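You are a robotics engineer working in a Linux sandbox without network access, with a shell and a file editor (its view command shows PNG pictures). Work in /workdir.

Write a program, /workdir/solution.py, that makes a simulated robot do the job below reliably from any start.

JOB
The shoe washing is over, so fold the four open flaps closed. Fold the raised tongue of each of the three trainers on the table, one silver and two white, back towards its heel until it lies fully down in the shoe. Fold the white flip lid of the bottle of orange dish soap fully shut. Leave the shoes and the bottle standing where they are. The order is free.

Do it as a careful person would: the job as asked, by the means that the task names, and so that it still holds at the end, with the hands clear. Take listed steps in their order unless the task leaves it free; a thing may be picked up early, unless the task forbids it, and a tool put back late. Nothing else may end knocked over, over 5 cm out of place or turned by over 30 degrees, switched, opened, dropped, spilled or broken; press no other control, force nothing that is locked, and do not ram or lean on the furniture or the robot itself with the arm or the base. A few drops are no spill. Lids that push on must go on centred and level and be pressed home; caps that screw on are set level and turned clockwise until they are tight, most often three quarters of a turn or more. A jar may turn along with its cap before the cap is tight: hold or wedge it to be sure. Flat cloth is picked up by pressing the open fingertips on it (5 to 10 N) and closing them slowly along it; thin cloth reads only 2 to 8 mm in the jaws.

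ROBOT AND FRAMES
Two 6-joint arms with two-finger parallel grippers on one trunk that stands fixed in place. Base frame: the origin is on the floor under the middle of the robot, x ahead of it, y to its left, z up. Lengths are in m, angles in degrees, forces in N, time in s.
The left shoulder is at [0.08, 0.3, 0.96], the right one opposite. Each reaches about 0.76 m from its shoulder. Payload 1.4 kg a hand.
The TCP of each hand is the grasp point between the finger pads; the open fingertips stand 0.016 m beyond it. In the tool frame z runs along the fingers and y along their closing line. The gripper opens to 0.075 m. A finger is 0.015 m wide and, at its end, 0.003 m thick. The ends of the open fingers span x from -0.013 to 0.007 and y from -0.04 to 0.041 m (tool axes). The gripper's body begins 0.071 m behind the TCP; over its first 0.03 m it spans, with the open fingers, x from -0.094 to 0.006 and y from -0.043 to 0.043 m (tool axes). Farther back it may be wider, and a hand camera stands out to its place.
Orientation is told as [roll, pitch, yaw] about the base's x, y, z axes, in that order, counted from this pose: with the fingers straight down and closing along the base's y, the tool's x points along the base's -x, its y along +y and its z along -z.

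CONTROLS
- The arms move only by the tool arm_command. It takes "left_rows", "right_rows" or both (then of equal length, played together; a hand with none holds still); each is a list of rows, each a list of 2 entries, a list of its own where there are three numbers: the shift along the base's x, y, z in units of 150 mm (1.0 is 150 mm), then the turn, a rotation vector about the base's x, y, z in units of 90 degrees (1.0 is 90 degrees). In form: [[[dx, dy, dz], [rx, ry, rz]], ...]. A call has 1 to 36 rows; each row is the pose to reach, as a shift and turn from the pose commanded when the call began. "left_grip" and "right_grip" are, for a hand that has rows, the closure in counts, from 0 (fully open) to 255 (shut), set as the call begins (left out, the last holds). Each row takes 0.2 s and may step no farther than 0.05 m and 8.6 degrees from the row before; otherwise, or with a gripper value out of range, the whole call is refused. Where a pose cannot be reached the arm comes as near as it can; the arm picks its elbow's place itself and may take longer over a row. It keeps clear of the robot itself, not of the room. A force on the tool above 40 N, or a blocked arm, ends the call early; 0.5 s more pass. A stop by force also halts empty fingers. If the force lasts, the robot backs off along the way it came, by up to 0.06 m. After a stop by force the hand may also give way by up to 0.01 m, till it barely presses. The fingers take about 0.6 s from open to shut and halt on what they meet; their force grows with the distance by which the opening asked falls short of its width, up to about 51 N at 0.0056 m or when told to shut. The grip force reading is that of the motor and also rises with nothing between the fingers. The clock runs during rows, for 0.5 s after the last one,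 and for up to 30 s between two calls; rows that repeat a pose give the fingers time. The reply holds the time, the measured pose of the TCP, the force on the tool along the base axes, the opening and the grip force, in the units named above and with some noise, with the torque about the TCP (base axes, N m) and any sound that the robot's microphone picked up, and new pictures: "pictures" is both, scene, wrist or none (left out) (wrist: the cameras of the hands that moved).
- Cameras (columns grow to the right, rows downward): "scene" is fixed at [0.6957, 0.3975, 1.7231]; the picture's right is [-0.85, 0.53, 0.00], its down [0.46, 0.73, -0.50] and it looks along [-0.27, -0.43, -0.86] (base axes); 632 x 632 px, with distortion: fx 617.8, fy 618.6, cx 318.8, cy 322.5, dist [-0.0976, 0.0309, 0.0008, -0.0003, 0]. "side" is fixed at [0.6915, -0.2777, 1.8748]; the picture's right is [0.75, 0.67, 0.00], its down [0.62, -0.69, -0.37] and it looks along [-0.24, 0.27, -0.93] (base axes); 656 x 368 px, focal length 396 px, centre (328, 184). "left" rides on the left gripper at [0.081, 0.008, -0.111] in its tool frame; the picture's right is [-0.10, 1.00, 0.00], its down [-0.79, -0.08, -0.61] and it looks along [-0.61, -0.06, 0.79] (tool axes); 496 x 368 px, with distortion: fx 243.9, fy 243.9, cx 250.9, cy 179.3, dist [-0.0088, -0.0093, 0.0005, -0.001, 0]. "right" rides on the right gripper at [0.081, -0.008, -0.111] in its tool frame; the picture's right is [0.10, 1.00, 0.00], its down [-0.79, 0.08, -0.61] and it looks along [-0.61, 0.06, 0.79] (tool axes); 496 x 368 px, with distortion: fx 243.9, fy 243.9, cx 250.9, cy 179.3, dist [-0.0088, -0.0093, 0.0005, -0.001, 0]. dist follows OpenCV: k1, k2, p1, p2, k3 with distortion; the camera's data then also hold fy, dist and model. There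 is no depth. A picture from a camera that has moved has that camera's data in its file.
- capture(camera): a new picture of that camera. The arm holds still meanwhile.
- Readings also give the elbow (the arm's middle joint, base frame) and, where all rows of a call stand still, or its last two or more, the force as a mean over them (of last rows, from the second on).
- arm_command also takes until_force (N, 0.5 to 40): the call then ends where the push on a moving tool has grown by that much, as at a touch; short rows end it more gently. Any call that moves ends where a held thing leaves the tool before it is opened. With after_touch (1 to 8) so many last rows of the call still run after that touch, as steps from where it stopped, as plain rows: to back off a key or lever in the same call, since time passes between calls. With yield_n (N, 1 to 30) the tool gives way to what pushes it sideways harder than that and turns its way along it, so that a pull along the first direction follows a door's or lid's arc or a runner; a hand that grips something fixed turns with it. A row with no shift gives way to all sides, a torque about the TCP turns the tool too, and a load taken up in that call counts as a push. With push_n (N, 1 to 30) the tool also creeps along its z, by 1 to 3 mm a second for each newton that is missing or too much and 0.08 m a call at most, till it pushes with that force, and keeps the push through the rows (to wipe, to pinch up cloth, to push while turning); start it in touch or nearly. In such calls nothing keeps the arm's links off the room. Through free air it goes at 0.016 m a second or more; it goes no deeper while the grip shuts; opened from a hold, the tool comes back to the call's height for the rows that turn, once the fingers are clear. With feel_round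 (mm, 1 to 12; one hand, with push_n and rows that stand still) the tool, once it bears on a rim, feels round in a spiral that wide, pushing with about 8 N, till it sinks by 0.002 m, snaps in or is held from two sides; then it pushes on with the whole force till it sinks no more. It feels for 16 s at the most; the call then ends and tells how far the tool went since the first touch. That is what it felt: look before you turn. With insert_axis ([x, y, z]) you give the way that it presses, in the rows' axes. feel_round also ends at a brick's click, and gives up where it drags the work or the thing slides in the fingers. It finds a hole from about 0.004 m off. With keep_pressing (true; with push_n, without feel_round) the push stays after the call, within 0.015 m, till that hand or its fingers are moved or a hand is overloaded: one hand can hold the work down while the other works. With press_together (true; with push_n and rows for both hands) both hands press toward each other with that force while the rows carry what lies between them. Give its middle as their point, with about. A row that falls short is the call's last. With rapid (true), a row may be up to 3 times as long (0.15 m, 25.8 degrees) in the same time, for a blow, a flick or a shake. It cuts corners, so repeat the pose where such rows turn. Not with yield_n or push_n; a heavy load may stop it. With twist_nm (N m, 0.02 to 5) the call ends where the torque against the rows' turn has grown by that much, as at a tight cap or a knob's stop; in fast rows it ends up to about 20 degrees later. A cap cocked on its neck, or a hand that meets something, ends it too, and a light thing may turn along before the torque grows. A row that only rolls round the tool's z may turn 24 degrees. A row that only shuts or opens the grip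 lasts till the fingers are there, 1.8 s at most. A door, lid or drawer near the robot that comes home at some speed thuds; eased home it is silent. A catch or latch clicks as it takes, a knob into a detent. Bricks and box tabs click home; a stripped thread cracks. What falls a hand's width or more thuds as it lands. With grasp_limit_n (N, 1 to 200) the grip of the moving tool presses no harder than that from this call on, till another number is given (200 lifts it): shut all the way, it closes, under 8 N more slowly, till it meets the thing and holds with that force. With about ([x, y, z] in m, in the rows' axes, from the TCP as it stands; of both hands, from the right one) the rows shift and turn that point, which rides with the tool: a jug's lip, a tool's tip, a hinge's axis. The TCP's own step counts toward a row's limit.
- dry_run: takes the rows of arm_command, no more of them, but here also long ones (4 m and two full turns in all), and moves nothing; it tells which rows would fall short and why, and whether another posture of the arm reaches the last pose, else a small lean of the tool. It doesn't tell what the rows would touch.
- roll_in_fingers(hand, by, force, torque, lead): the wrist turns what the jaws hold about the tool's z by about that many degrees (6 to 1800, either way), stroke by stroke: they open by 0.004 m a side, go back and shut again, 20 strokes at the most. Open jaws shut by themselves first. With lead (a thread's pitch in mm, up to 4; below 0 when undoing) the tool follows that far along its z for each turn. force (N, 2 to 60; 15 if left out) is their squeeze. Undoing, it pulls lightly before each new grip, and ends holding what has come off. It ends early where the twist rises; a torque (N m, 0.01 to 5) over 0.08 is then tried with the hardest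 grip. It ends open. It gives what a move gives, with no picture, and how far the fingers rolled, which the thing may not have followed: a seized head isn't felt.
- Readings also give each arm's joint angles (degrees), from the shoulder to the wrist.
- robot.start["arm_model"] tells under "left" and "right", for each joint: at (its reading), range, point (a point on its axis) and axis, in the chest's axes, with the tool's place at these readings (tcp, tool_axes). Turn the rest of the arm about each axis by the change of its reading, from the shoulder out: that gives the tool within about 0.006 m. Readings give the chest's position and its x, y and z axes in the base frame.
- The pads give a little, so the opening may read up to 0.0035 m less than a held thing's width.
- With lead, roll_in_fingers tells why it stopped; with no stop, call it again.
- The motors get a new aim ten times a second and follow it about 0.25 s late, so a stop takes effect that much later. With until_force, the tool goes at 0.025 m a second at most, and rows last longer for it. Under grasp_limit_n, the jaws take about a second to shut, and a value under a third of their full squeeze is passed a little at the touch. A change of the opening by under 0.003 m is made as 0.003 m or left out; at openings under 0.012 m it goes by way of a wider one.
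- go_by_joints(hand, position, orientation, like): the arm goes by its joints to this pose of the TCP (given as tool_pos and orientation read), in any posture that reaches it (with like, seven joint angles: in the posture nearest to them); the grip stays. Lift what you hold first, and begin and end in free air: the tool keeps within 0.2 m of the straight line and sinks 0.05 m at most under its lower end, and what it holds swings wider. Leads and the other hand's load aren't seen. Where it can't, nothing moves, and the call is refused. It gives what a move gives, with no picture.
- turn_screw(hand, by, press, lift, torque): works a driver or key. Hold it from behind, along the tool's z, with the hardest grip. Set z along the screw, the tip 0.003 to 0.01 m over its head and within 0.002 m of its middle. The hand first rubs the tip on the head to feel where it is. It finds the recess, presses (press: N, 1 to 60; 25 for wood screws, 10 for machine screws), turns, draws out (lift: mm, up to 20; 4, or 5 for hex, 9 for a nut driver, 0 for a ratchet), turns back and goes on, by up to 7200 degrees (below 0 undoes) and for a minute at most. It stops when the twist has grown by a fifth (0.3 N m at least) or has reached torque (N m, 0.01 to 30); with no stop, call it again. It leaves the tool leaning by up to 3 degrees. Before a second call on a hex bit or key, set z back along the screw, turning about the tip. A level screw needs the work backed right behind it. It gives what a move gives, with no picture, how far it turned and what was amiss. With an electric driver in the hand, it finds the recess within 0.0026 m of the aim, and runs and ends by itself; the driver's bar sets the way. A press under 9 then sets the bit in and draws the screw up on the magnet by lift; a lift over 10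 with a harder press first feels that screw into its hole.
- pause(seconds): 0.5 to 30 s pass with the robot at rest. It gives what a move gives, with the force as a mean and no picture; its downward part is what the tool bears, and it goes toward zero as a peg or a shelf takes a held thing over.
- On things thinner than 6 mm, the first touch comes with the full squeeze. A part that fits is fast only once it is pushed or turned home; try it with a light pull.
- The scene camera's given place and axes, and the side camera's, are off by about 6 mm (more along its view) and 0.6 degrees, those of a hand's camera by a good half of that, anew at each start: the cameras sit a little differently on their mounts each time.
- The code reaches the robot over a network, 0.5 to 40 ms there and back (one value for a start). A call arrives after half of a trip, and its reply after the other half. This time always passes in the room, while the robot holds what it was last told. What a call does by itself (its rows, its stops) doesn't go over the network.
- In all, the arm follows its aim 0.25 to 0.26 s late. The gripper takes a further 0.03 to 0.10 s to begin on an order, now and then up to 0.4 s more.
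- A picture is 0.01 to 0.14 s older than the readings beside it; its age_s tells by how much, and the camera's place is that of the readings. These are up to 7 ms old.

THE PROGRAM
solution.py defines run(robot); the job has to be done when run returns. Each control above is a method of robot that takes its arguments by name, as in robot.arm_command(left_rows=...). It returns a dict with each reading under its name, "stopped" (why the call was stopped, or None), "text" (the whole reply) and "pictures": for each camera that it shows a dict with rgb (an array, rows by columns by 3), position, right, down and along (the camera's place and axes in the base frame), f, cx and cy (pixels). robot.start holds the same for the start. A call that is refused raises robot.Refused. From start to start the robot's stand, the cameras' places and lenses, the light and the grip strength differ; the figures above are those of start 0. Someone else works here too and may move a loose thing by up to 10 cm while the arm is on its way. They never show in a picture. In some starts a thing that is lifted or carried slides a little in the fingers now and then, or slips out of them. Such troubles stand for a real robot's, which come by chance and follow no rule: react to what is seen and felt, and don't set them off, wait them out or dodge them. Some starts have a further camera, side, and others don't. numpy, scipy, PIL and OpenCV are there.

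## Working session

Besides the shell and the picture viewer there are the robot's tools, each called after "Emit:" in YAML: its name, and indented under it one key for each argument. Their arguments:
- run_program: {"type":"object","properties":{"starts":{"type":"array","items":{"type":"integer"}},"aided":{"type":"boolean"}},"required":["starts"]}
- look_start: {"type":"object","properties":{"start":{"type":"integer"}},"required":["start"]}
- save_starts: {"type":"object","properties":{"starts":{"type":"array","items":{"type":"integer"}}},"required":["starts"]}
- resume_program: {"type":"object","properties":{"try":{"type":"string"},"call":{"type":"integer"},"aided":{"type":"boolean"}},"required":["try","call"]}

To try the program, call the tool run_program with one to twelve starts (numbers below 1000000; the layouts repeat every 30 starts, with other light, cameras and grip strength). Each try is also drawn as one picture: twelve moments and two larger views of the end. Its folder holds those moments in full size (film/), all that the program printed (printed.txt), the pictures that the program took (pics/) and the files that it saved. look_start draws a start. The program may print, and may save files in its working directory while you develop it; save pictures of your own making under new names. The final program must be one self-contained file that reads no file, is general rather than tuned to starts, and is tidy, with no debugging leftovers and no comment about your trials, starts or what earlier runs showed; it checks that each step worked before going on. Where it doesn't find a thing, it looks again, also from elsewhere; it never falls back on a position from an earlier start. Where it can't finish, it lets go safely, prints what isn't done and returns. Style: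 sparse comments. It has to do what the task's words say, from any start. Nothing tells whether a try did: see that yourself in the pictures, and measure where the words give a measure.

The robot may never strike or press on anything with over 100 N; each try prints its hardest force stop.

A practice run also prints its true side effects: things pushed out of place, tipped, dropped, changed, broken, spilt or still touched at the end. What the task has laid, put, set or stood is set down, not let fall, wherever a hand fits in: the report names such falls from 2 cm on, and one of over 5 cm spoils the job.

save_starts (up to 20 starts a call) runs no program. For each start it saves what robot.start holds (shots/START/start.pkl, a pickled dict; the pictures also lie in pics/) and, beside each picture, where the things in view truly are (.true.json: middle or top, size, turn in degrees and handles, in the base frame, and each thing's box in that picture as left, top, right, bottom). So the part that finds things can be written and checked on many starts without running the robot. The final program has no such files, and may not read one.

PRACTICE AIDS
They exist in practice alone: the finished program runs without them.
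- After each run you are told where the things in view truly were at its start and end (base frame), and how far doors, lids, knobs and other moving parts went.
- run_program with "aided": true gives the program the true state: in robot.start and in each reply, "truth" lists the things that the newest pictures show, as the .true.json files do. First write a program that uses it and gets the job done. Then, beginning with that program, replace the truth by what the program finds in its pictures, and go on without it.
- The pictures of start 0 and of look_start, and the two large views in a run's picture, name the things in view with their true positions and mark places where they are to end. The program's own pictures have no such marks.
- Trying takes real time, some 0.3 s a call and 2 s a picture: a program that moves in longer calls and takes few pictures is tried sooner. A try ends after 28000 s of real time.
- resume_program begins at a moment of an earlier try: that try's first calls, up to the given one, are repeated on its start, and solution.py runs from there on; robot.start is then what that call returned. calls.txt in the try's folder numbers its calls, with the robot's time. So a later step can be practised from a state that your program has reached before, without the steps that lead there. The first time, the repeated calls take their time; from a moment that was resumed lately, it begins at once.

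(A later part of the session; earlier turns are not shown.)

Emit:
run_program:
  starts: [46,47,48,49,50,51,52,53,54,55,56,57]

```text
start 46: the program ran to its end; ended at 257 s after 137 calls; force stops 0; side effects: none; picture: runs/028_start46/film.png
truly, at the start (base frame, m): silver trainer tongue middle [0.422, -0.3, 0.831], turned to 100.1 degrees (shut 0.0, open 150.0); white left trainer tongue middle [0.454, -0.1, 0.832], turned to 70.0 degrees (shut 0.0, open 150.0); white right trainer tongue middle [0.454, 0.1, 0.832], turned to 70.0 degrees (shut 0.0, open 150.0); dish soap flip lid middle [0.5, 0.302, 0.987], turned to 88.0 degrees (shut 0.0, open 150.0); silver trainer middle [0.522, -0.301, 0.775], turned -180.0 degrees; dish soap bottle middle [0.5, 0.28, 0.843], turned 90.0 degrees; white left trainer middle [0.522, -0.099, 0.774], turned 180.0 degrees; white right trainer middle [0.522, 0.099, 0.774], turned -180.0 degrees; green brush pot middle [0.65, 0.418, 0.763], turned 90.0 degrees; red brush pot middle [0.632, 0.518, 0.763], turned 90.0 degrees
truly, at the end (base frame, m): silver trainer tongue middle [0.526, -0.3, 0.81], turned to -0.0 degrees (shut 0.0, open 150.0); white left trainer tongue middle [0.512, -0.1, 0.805], turned to -0.0 degrees (shut 0.0, open 150.0); white right trainer tongue middle [0.513, 0.1, 0.805], turned to -0.0 degrees (shut 0.0, open 150.0); dish soap flip lid middle [0.5, 0.28, 0.973], turned to -0.0 degrees (shut 0.0, open 150.0); dish soap bottle middle [0.5, 0.28, 0.843], turned 90.0 degrees; silver trainer middle [0.526, -0.301, 0.775], turned 180.0 degrees; red brush pot middle [0.632, 0.518, 0.763], turned 90.0 degrees
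truly, parts that move: silver trainer tongue turns from 0 (shut) to 150 (open) degrees: 100.1 at the start, -0 to 100.1 on the way, -0 at the end; white left trainer tongue turns from 0 (shut) to 150 (open) degrees: 70 at the start, -0 to 70 on the way, -0 at the end; white right trainer tongue turns from 0 (shut) to 150 (open) degrees: 70 at the start, -0 to 70 on the way, -0 at the end; dish soap flip lid turns from 0 (shut) to 150 (open) degrees: 88 at the start, -0 to 88 on the way, -0 at the end
All four flaps are shut.

start 47: the program ran to its end; ended at 223 s after 113 calls; force stops 0; side effects: none; picture: runs/028_start47/film.png
truly, at the start (base frame, m): silver trainer tongue middle [0.472, -0.3, 0.831], turned to 100.1 degrees (shut 0.0, open 150.0); white left trainer tongue middle [0.504, -0.1, 0.832], turned to 70.0 degrees (shut 0.0, open 150.0); white right trainer tongue middle [0.504, 0.1, 0.832], turned to 70.0 degrees (shut 0.0, open 150.0); dish soap flip lid middle [0.55, 0.302, 0.987], turned to 88.0 degrees (shut 0.0, open 150.0); dish soap bottle middle [0.55, 0.28, 0.843], turned 90.0 degrees; white right trainer middle [0.572, 0.099, 0.774], turned -180.0 degrees; green brush pot middle [0.7, 0.418, 0.763], turned 90.0 degrees; silver trainer middle [0.572, -0.301, 0.775], turned -180.0 degrees; red brush pot middle [0.682, 0.518, 0.763], turned 90.0 degrees
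truly, at the end (base frame, m): silver trainer tongue middle [0.573, -0.301, 0.81], turned to -0.0 degrees (shut 0.0, open 150.0); white left trainer tongue middle [0.563, -0.1, 0.805], turned to -0.0 degrees (shut 0.0, open 150.0); white right trainer tongue middle [0.563, 0.1, 0.805], turned to -0.0 degrees (shut 0.0, open 150.0); dish soap flip lid middle [0.55, 0.28, 0.973], turned to -0.0 degrees (shut 0.0, open 150.0); dish soap bottle middle [0.55, 0.28, 0.843], turned 90.0 degrees
truly, parts that move: silver trainer tongue turns from 0 (shut) to 150 (open) degrees: 100.1 at the start, -0 to 100.1 on the way, -0 at the end; white left trainer tongue turns from 0 (shut) to 150 (open) degrees: 70 at the start, -0 to 70 on the way, -0 at the end; white right trainer tongue turns from 0 (shut) to 150 (open) degrees: 70 at the start, -0 to 70 on the way, -0 at the end; dish soap flip lid turns from 0 (shut) to 150 (open) degrees: 88 at the start, -0 to 88 on the way, -0 at the end
All four flaps are shut.

start 48: the program ran to its end; ended at 238 s after 123 calls; force stops 0; side effects: none; picture: runs/028_start48/film.png
truly, at the start (base frame, m): silver trainer tongue middle [0.522, -0.3, 0.831], turned to 100.1 degrees (shut 0.0, open 150.0); white left trainer tongue middle [0.554, -0.1, 0.832], turned to 70.0 degrees (shut 0.0, open 150.0); white right trainer tongue middle [0.554, 0.1, 0.832], turned to 70.0 degrees (shut 0.0, open 150.0); dish soap flip lid middle [0.6, 0.302, 0.987], turned to 88.0 degrees (shut 0.0, open 150.0); dish soap bottle middle [0.6, 0.28, 0.843], turned 90.0 degrees; white right trainer middle [0.622, 0.099, 0.774], turned -180.0 degrees; green brush pot middle [0.75, 0.418, 0.763], turned 90.0 degrees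; silver trainer middle [0.622, -0.301, 0.775], turned -180.0 degrees; red brush pot middle [0.732, 0.518, 0.763], turned 90.0 degrees
truly, at the end (base frame, m): silver trainer tongue middle [0.622, -0.3, 0.81], turned to -0.0 degrees (shut 0.0, open 150.0); white left trainer tongue middle [0.613, -0.1, 0.805], turned to -0.0 degrees (shut 0.0, open 150.0); white right trainer tongue middle [0.616, 0.1, 0.805], turned to -0.0 degrees (shut 0.0, open 150.0); dish soap flip lid middle [0.6, 0.28, 0.973], turned to -0.0 degrees (shut 0.0, open 150.0); dish soap bottle middle [0.6, 0.28, 0.843], turned 90.0 degrees
truly, parts that move: silver trainer tongue turns from 0 (shut) to 150 (open) degrees: 100.1 at the start, -0 to 100.1 on the way, -0 at the end; white left trainer tongue turns from 0 (shut) to 150 (open) degrees: 70 at the start, -0 to 70 on the way, -0 at the end; white right trainer tongue turns from 0 (shut) to 150 (open) degrees: 70 at the start, -0 to 70 on the way, -0 at the end; dish soap flip lid turns from 0 (shut) to 150 (open) degrees: 88 at the start, -0 to 88 on the way, -0 at the end
All four flaps are shut.

start 49: the program ran to its end; ended at 221 s after 112 calls; force stops 0; side effects: none; picture: runs/028_start49/film.png
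truly, at the start (base frame, m): silver trainer tongue middle [0.422, -0.3, 0.831], turned to 100.1 degrees (shut 0.0, open 150.0); white left trainer tongue middle [0.454, -0.1, 0.832], turned to 70.0 degrees (shut 0.0, open 150.0); white right trainer tongue middle [0.454, 0.1, 0.832], turned to 70.0 degrees (shut 0.0, open 150.0); dish soap flip lid middle [0.5, 0.302, 0.987], turned to 88.0 degrees (shut 0.0, open 150.0); silver trainer middle [0.522, -0.301, 0.775], turned -180.0 degrees; dish soap bottle middle [0.5, 0.28, 0.843], turned 90.0 degrees; white left trainer middle [0.522, -0.099, 0.774], turned 180.0 degrees; white right trainer middle [0.522, 0.099, 0.774], turned -180.0 degrees; green brush pot middle [0.65, 0.418, 0.763], turned 90.0 degrees; red brush pot middle [0.632, 0.518, 0.763], turned 90.0 degrees
truly, at the end (base frame, m): silver trainer tongue middle [0.522, -0.301, 0.81], turned to -0.0 degrees (shut 0.0, open 150.0); white left trainer tongue middle [0.512, -0.1, 0.805], turned to -0.0 degrees (shut 0.0, open 150.0); white right trainer tongue middle [0.515, 0.099, 0.805], turned to -0.0 degrees (shut 0.0, open 150.0); dish soap flip lid middle [0.5, 0.28, 0.973], turned to -0.0 degrees (shut 0.0, open 150.0); dish soap bottle middle [0.5, 0.28, 0.843], turned 90.0 degrees; silver trainer middle [0.522, -0.301, 0.775], turned -180.0 degrees; red brush pot middle [0.632, 0.518, 0.763], turned 90.0 degrees
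truly, parts that move: silver trainer tongue turns from 0 (shut) to 150 (open) degrees: 100.1 at the start, -0 to 100.1 on the way, -0 at the end; white left trainer tongue turns from 0 (shut) to 150 (open) degrees: 70 at the start, -0 to 70 on the way, -0 at the end; white right trainer tongue turns from 0 (shut) to 150 (open) degrees: 70 at the start, -0 to 70 on the way, -0 at the end; dish soap flip lid turns from 0 (shut) to 150 (open) degrees: 88 at the start, -0 to 88 on the way, -0 at the end
All four flaps are shut.

start 50: the program ran to its end; ended at 249 s after 134 calls; force stops 0; side effects: none; picture: runs/028_start50/film.png
truly, at the start (base frame, m): silver trainer tongue middle [0.472, -0.3, 0.831], turned to 100.1 degrees (shut 0.0, open 150.0); white left trainer tongue middle [0.504, -0.1, 0.832], turned to 70.0 degrees (shut 0.0, open 150.0); white right trainer tongue middle [0.504, 0.1, 0.832], turned to 70.0 degrees (shut 0.0, open 150.0); dish soap flip lid middle [0.55, 0.302, 0.987], turned to 88.0 degrees (shut 0.0, open 150.0); dish soap bottle middle [0.55, 0.28, 0.843], turned 90.0 degrees; white right trainer middle [0.572, 0.099, 0.774], turned -180.0 degrees; green brush pot middle [0.7, 0.418, 0.763], turned 90.0 degrees; silver trainer middle [0.572, -0.301, 0.775], turned -180.0 degrees; red brush pot middle [0.682, 0.518, 0.763], turned 90.0 degrees
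truly, at the end (base frame, m): silver trainer tongue middle [0.573, -0.301, 0.81], turned to -0.0 degrees (shut 0.0, open 150.0); white left trainer tongue middle [0.563, -0.1, 0.805], turned to -0.0 degrees (shut 0.0, open 150.0); white right trainer tongue middle [0.562, 0.1, 0.805], turned to -0.0 degrees (shut 0.0, open 150.0); dish soap flip lid middle [0.55, 0.28, 0.973], turned to -0.0 degrees (shut 0.0, open 150.0); dish soap bottle middle [0.55, 0.28, 0.843], turned 90.0 degrees
truly, parts that move: silver trainer tongue turns from 0 (shut) to 150 (open) degrees: 100.1 at the start, -0 to 100.1 on the way, -0 at the end; white left trainer tongue turns from 0 (shut) to 150 (open) degrees: 70 at the start, -0 to 70 on the way, -0 at the end; white right trainer tongue turns from 0 (shut) to 150 (open) degrees: 70 at the start, -0 to 70 on the way, -0 at the end; dish soap flip lid turns from 0 (shut) to 150 (open) degrees: 88 at the start, -0 to 88 on the way, -0 at the end
All four flaps are shut.

start 51: the program ran to its end; ended at 245 s after 136 calls; force stops 0; side effects: none; picture: runs/028_start51/film.png
truly, at the start (base frame, m): silver trainer tongue middle [0.422, -0.3, 0.831], turned to 100.1 degrees (shut 0.0, open 150.0); white left trainer tongue middle [0.454, -0.1, 0.832], turned to 70.0 degrees (shut 0.0, open 150.0); white right trainer tongue middle [0.454, 0.1, 0.832], turned to 70.0 degrees (shut 0.0, open 150.0); dish soap flip lid middle [0.5, 0.302, 0.987], turned to 88.0 degrees (shut 0.0, open 150.0); silver trainer middle [0.522, -0.301, 0.775], turned -180.0 degrees; dish soap bottle middle [0.5, 0.28, 0.843], turned 90.0 degrees; white left trainer middle [0.522, -0.099, 0.774], turned 180.0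 degrees; white right trainer middle [0.522, 0.099, 0.774], turned -180.0 degrees; green brush pot middle [0.65, 0.418, 0.763], turned 90.0 degrees; red brush pot middle [0.632, 0.518, 0.763], turned 90.0 degrees
truly, at the end (base frame, m): silver trainer tongue middle [0.523, -0.301, 0.81], turned to -0.0 degrees (shut 0.0, open 150.0); white left trainer tongue middle [0.512, -0.1, 0.805], turned to -0.0 degrees (shut 0.0, open 150.0); white right trainer tongue middle [0.516, 0.098, 0.805], turned to -0.0 degrees (shut 0.0, open 150.0); dish soap flip lid middle [0.5, 0.28, 0.973], turned to -0.0 degrees (shut 0.0, open 150.0); dish soap bottle middle [0.5, 0.28, 0.843], turned 90.0 degrees; silver trainer middle [0.523, -0.301, 0.775], turned -180.0 degrees; red brush pot middle [0.632, 0.518, 0.763], turned 90.0 degrees
truly, parts that move: silver trainer tongue turns from 0 (shut) to 150 (open) degrees: 100.1 at the start, -0 to 100.1 on the way, -0 at the end; white left trainer tongue turns from 0 (shut) to 150 (open) degrees: 70 at the start, -0 to 70 on the way, -0 at the end; white right trainer tongue turns from 0 (shut) to 150 (open) degrees: 70 at the start, -0 to 70 on the way, -0 at the end; dish soap flip lid turns from 0 (shut) to 150 (open) degrees: 88 at the start, -0 to 88 on the way, -0 at the end
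All four flaps are shut.

start 52: the program ran to its end; ended at 234 s after 122 calls; force stops 1, the hardest at 40 N; side effects: none; picture: runs/028_start52/film.png
truly, at the start (base frame, m): silver trainer tongue middle [0.472, -0.3, 0.831], turned to 100.1 degrees (shut 0.0, open 150.0); white left trainer tongue middle [0.504, -0.1, 0.832], turned to 70.0 degrees (shut 0.0, open 150.0); white right trainer tongue middle [0.504, 0.1, 0.832], turned to 70.0 degrees (shut 0.0, open 150.0); dish soap flip lid middle [0.55, 0.302, 0.987], turned to 88.0 degrees (shut 0.0, open 150.0); dish soap bottle middle [0.55, 0.28, 0.843], turned 90.0 degrees; white right trainer middle [0.572, 0.099, 0.774], turned -180.0 degrees; green brush pot middle [0.7, 0.418, 0.763], turned 90.0 degrees; silver trainer middle [0.572, -0.301, 0.775], turned -180.0 degrees; red brush pot middle [0.682, 0.518, 0.763], turned 90.0 degrees
truly, at the end (base frame, m): silver trainer tongue middle [0.573, -0.301, 0.81], turned to -0.0 degrees (shut 0.0, open 150.0); white left trainer tongue middle [0.562, -0.1, 0.805], turned to -0.0 degrees (shut 0.0, open 150.0); white right trainer tongue middle [0.565, 0.1, 0.805], turned to -0.0 degrees (shut 0.0, open 150.0); dish soap flip lid middle [0.55, 0.28, 0.973], turned to -0.0 degrees (shut 0.0, open 150.0); dish soap bottle middle [0.55, 0.28, 0.843], turned 90.0 degrees
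truly, parts that move: silver trainer tongue turns from 0 (shut) to 150 (open) degrees: 100.1 at the start, -0 to 100.1 on the way, -0 at the end; white left trainer tongue turns from 0 (shut) to 150 (open) degrees: 70 at the start, 0 to 70 on the way, -0 at the end; white right trainer tongue turns from 0 (shut) to 150 (open) degrees: 70 at the start, -0 to 70 on the way, -0 at the end; dish soap flip lid turns from 0 (shut) to 150 (open) degrees: 88 at the start, -0 to 88 on the way, -0 at the end
All four flaps are shut.

start 53: the program ran to its end; ended at 236 s after 125 calls; force stops 0; side effects: none; picture: runs/028_start53/film.png
truly, at the start (base frame, m): silver trainer tongue middle [0.422, -0.3, 0.831], turned to 100.1 degrees (shut 0.0, open 150.0); white left trainer tongue middle [0.454, -0.1, 0.832], turned to 70.0 degrees (shut 0.0, open 150.0); white right trainer tongue middle [0.454, 0.1, 0.832], turned to 70.0 degrees (shut 0.0, open 150.0); dish soap flip lid middle [0.5, 0.302, 0.987], turned to 88.0 degrees (shut 0.0, open 150.0); silver trainer middle [0.522, -0.301, 0.775], turned -180.0 degrees; dish soap bottle middle [0.5, 0.28, 0.843], turned 90.0 degrees; white left trainer middle [0.522, -0.099, 0.774], turned 180.0 degrees; white right trainer middle [0.522, 0.099, 0.774], turned -180.0 degrees; green brush pot middle [0.65, 0.418, 0.763], turned 90.0 degrees; red brush pot middle [0.632, 0.518, 0.763], turned 90.0 degrees
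truly, at the end (base frame, m): silver trainer tongue middle [0.522, -0.301, 0.81], turned to -0.0 degrees (shut 0.0, open 150.0); white left trainer tongue middle [0.513, -0.1, 0.805], turned to -0.0 degrees (shut 0.0, open 150.0); white right trainer tongue middle [0.514, 0.099, 0.805], turned to -0.0 degrees (shut 0.0, open 150.0); dish soap flip lid middle [0.5, 0.28, 0.973], turned to -0.0 degrees (shut 0.0, open 150.0); dish soap bottle middle [0.5, 0.28, 0.843], turned 90.0 degrees; silver trainer middle [0.522, -0.301, 0.775], turned -180.0 degrees; red brush pot middle [0.632, 0.518, 0.763], turned 90.0 degrees; green brush pot middle [0.65, 0.418, 0.763], turned 90.0 degrees
truly, parts that move: silver trainer tongue turns from 0 (shut) to 150 (open) degrees: 100.1 at the start, -0 to 100.1 on the way, -0 at the end; white left trainer tongue turns from 0 (shut) to 150 (open) degrees: 70 at the start, -0 to 70 on the way, -0 at the end; white right trainer tongue turns from 0 (shut) to 150 (open) degrees: 70 at the start, -0 to 70 on the way, -0 at the end; dish soap flip lid turns from 0 (shut) to 150 (open) degrees: 88 at the start, -0 to 88 on the way, -0 at the end
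All four flaps are shut.

start 54: the program ran to its end; ended at 240 s after 128 calls; force stops 0; side effects: none; picture: runs/028_start54/film.png
truly, at the start (base frame, m): silver trainer tongue middle [0.472, -0.3, 0.831], turned to 100.1 degrees (shut 0.0, open 150.0); white left trainer tongue middle [0.504, -0.1, 0.832], turned to 70.0 degrees (shut 0.0, open 150.0); white right trainer tongue middle [0.504, 0.1, 0.832], turned to 70.0 degrees (shut 0.0, open 150.0); dish soap flip lid middle [0.55, 0.302, 0.987], turned to 88.0 degrees (shut 0.0, open 150.0); dish soap bottle middle [0.55, 0.28, 0.843], turned 90.0 degrees; white right trainer middle [0.572, 0.099, 0.774], turned -180.0 degrees; green brush pot middle [0.7, 0.418, 0.763], turned 90.0 degrees; silver trainer middle [0.572, -0.301, 0.775], turned -180.0 degrees; red brush pot middle [0.682, 0.518, 0.763], turned 90.0 degrees
truly, at the end (base frame, m): silver trainer tongue middle [0.572, -0.3, 0.81], turned to -0.0 degrees (shut 0.0, open 150.0); white left trainer tongue middle [0.562, -0.1, 0.805], turned to -0.0 degrees (shut 0.0, open 150.0); white right trainer tongue middle [0.565, 0.099, 0.805], turned to -0.0 degrees (shut 0.0, open 150.0); dish soap flip lid middle [0.55, 0.28, 0.973], turned to -0.0 degrees (shut 0.0, open 150.0); dish soap bottle middle [0.55, 0.28, 0.843], turned 90.0 degrees; silver trainer middle [0.572, -0.301, 0.775], turned 180.0 degrees
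truly, parts that move: silver trainer tongue turns from 0 (shut) to 150 (open) degrees: 100.1 at the start, 0 to 100.1 on the way, -0 at the end; white left trainer tongue turns from 0 (shut) to 150 (open) degrees: 70 at the start, -0 to 70 on the way, -0 at the end; white right trainer tongue turns from 0 (shut) to 150 (open) degrees: 70 at the start, -0 to 70 on the way, -0 at the end; dish soap flip lid turns from 0 (shut) to 150 (open) degrees: 88 at the start, -0 to 88 on the way, -0 at the end
All four flaps are shut.

start 55: the program ran to its end; ended at 233 s after 124 calls; force stops 0; side effects: none; picture: runs/028_start55/film.png
truly, at the start (base frame, m): silver trainer tongue middle [0.472, -0.3, 0.831], turned to 100.1 degrees (shut 0.0, open 150.0); white left trainer tongue middle [0.504, -0.1, 0.832], turned to 70.0 degrees (shut 0.0, open 150.0); white right trainer tongue middle [0.504, 0.1, 0.832], turned to 70.0 degrees (shut 0.0, open 150.0); dish soap flip lid middle [0.55, 0.302, 0.987], turned to 88.0 degrees (shut 0.0, open 150.0); dish soap bottle middle [0.55, 0.28, 0.843], turned 90.0 degrees; white right trainer middle [0.572, 0.099, 0.774], turned -180.0 degrees; green brush pot middle [0.7, 0.418, 0.763], turned 90.0 degrees; silver trainer middle [0.572, -0.301, 0.775], turned -180.0 degrees; red brush pot middle [0.682, 0.518, 0.763], turned 90.0 degrees
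truly, at the end (base frame, m): silver trainer tongue middle [0.573, -0.301, 0.81], turned to -0.0 degrees (shut 0.0, open 150.0); white left trainer tongue middle [0.562, -0.1, 0.805], turned to -0.0 degrees (shut 0.0, open 150.0); white right trainer tongue middle [0.562, 0.1, 0.805], turned to -0.0 degrees (shut 0.0, open 150.0); dish soap flip lid middle [0.55, 0.28, 0.973], turned to -0.0 degrees (shut 0.0, open 150.0); dish soap bottle middle [0.55, 0.28, 0.843], turned 90.0 degrees; silver trainer middle [0.573, -0.302, 0.775], turned -180.0 degrees
truly, parts that move: silver trainer tongue turns from 0 (shut) to 150 (open) degrees: 100.1 at the start, -0 to 100.1 on the way, -0 at the end; white left trainer tongue turns from 0 (shut) to 150 (open) degrees: 70 at the start, -0 to 70 on the way, -0 at the end; white right trainer tongue turns from 0 (shut) to 150 (open) degrees: 70 at the start, -0 to 70 on the way, -0 at the end; dish soap flip lid turns from 0 (shut) to 150 (open) degrees: 88 at the start, -0 to 88 on the way, -0 at the end
All four flaps are shut.

start 56: the program ran to its end; ended at 220 s after 112 calls; force stops 0; side effects: none; picture: runs/028_start56/film.png
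truly, at the start (base frame, m): silver trainer tongue middle [0.472, -0.3, 0.831], turned to 100.1 degrees (shut 0.0, open 150.0); white left trainer tongue middle [0.504, -0.1, 0.832], turned to 70.0 degrees (shut 0.0, open 150.0); white right trainer tongue middle [0.504, 0.1, 0.832], turned to 70.0 degrees (shut 0.0, open 150.0); dish soap flip lid middle [0.55, 0.302, 0.987], turned to 88.0 degrees (shut 0.0, open 150.0); dish soap bottle middle [0.55, 0.28, 0.843], turned 90.0 degrees; white right trainer middle [0.572, 0.099, 0.774], turned -180.0 degrees; green brush pot middle [0.7, 0.418, 0.763], turned 90.0 degrees; silver trainer middle [0.572, -0.301, 0.775], turned -180.0 degrees; red brush pot middle [0.682, 0.518, 0.763], turned 90.0 degrees
truly, at the end (base frame, m): silver trainer tongue middle [0.573, -0.3, 0.81], turned to -0.0 degrees (shut 0.0, open 150.0); white left trainer tongue middle [0.563, -0.1, 0.805], turned to -0.0 degrees (shut 0.0, open 150.0); white right trainer tongue middle [0.565, 0.099, 0.805], turned to -0.0 degrees (shut 0.0, open 150.0); dish soap flip lid middle [0.55, 0.28, 0.973], turned to -0.0 degrees (shut 0.0, open 150.0); dish soap bottle middle [0.55, 0.28, 0.843], turned 90.0 degrees; silver trainer middle [0.573, -0.301, 0.775], turned 180.0 degrees
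truly, parts that move: silver trainer tongue turns from 0 (shut) to 150 (open) degrees: 100.1 at the start, -0 to 100.1 on the way, -0 at the end; white left trainer tongue turns from 0 (shut) to 150 (open) degrees: 70 at the start, -0 to 70 on the way, -0 at the end; white right trainer tongue turns from 0 (shut) to 150 (open) degrees: 70 at the start, -0 to 70 on the way, -0 at the end; dish soap flip lid turns from 0 (shut) to 150 (open) degrees: 88 at the start, -0 to 88 on the way, -0 at the end
All four flaps are shut.

start 57: the program ran to its end; ended at 238 s after 124 calls; force stops 0; side effects: none; picture: runs/028_start57/film.png
truly, at the start (base frame, m): silver trainer tongue middle [0.472, -0.3, 0.831], turned to 100.1 degrees (shut 0.0, open 150.0); white left trainer tongue middle [0.504, -0.1, 0.832], turned to 70.0 degrees (shut 0.0, open 150.0); white right trainer tongue middle [0.504, 0.1, 0.832], turned to 70.0 degrees (shut 0.0, open 150.0); dish soap flip lid middle [0.55, 0.302, 0.987], turned to 88.0 degrees (shut 0.0, open 150.0); dish soap bottle middle [0.55, 0.28, 0.843], turned 90.0 degrees; silver trainer middle [0.572, -0.301, 0.775], turned -180.0 degrees; white right trainer middle [0.572, 0.099, 0.774], turned -180.0 degrees; white left trainer middle [0.572, -0.099, 0.774], turned 180.0 degrees; green brush pot middle [0.7, 0.418, 0.763], turned 90.0 degrees; red brush pot middle [0.682, 0.518, 0.763], turned 90.0 degrees
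truly, at the end (base frame, m): silver trainer tongue middle [0.573, -0.3, 0.81], turned to -0.0 degrees (shut 0.0, open 150.0); white left trainer tongue middle [0.562, -0.1, 0.805], turned to -0.0 degrees (shut 0.0, open 150.0); white right trainer tongue middle [0.563, 0.099, 0.805], turned to -0.0 degrees (shut 0.0, open 150.0); dish soap flip lid middle [0.55, 0.28, 0.973], turned to -0.0 degrees (shut 0.0, open 150.0); dish soap bottle middle [0.55, 0.28, 0.843], turned 90.0 degrees
truly, parts that move: silver trainer tongue turns from 0 (shut) to 150 (open) degrees: 100.1 at the start, -0 to 100.1 on the way, -0 at the end; white left trainer tongue turns from 0 (shut) to 150 (open) degrees: 70 at the start, -0 to 70 on the way, -0 at the end; white right trainer tongue turns from 0 (shut) to 150 (open) degrees: 70 at the start, -0 to 70 on the way, -0 at the end; dish soap flip lid turns from 0 (shut) to 150 (open) degrees: 88 at the start, -0 to 88 on the way, -0 at the end
All four flaps are shut.
```

View /workdir/runs/028_start52/film.png

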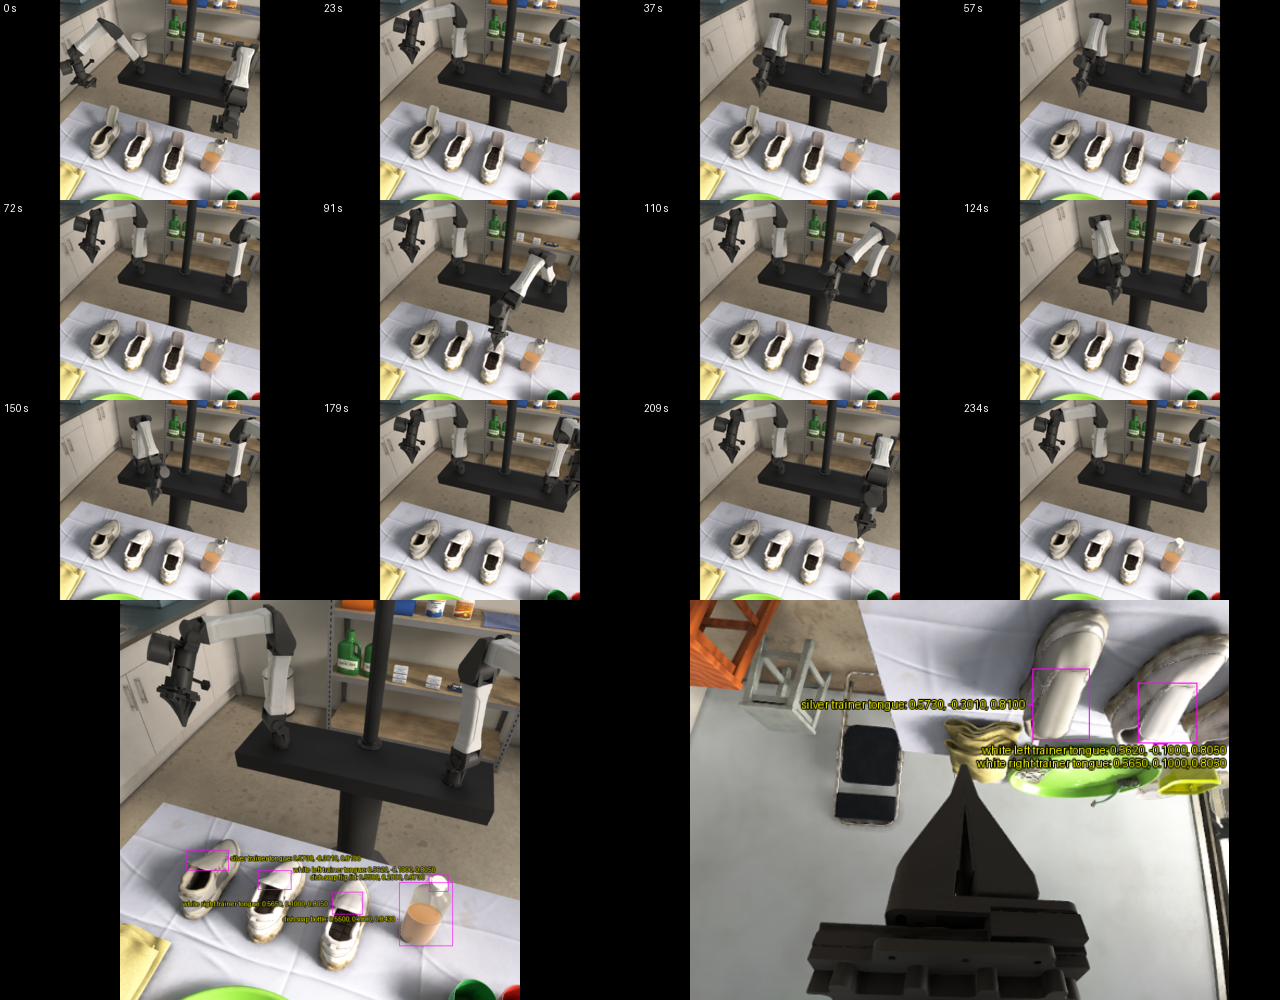

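```bash
cd /workdir/runs; head -3 028_start52/calls.txt | cut -c1-200; tail -14 028_start52/calls.txt | cut -c1-220; grep -il "thud" 028*/calls.txt | wc -l; grep -h "REPLY" 027_start41/log.txt | cut -c1-200
```

```text
1 2.2 s arm_command
2 5.1 s arm_command
3 6.2 s arm_command
109 219.0 s arm_command
110 219.7 s arm_command
111 220.4 s arm_command
112 221.2 s arm_command
113 221.9 s arm_command
114 222.6 s arm_command
115 223.4 s arm_command
116 224.1 s arm_command
117 226.9 s arm_command
118 228.0 s arm_command
119 228.8 s arm_command
120 228.8 s capture
121 230.3 s arm_command
122 233.8 s arm_command
0
  REPLY None thud []
  REPLY None thud []
  REPLY None thud []
  REPLY stopped in row 10 (left hand): the force on the tool passed its limit at 40 N (the readings are from after the stop); the commanded pose is now the measured one click []
```

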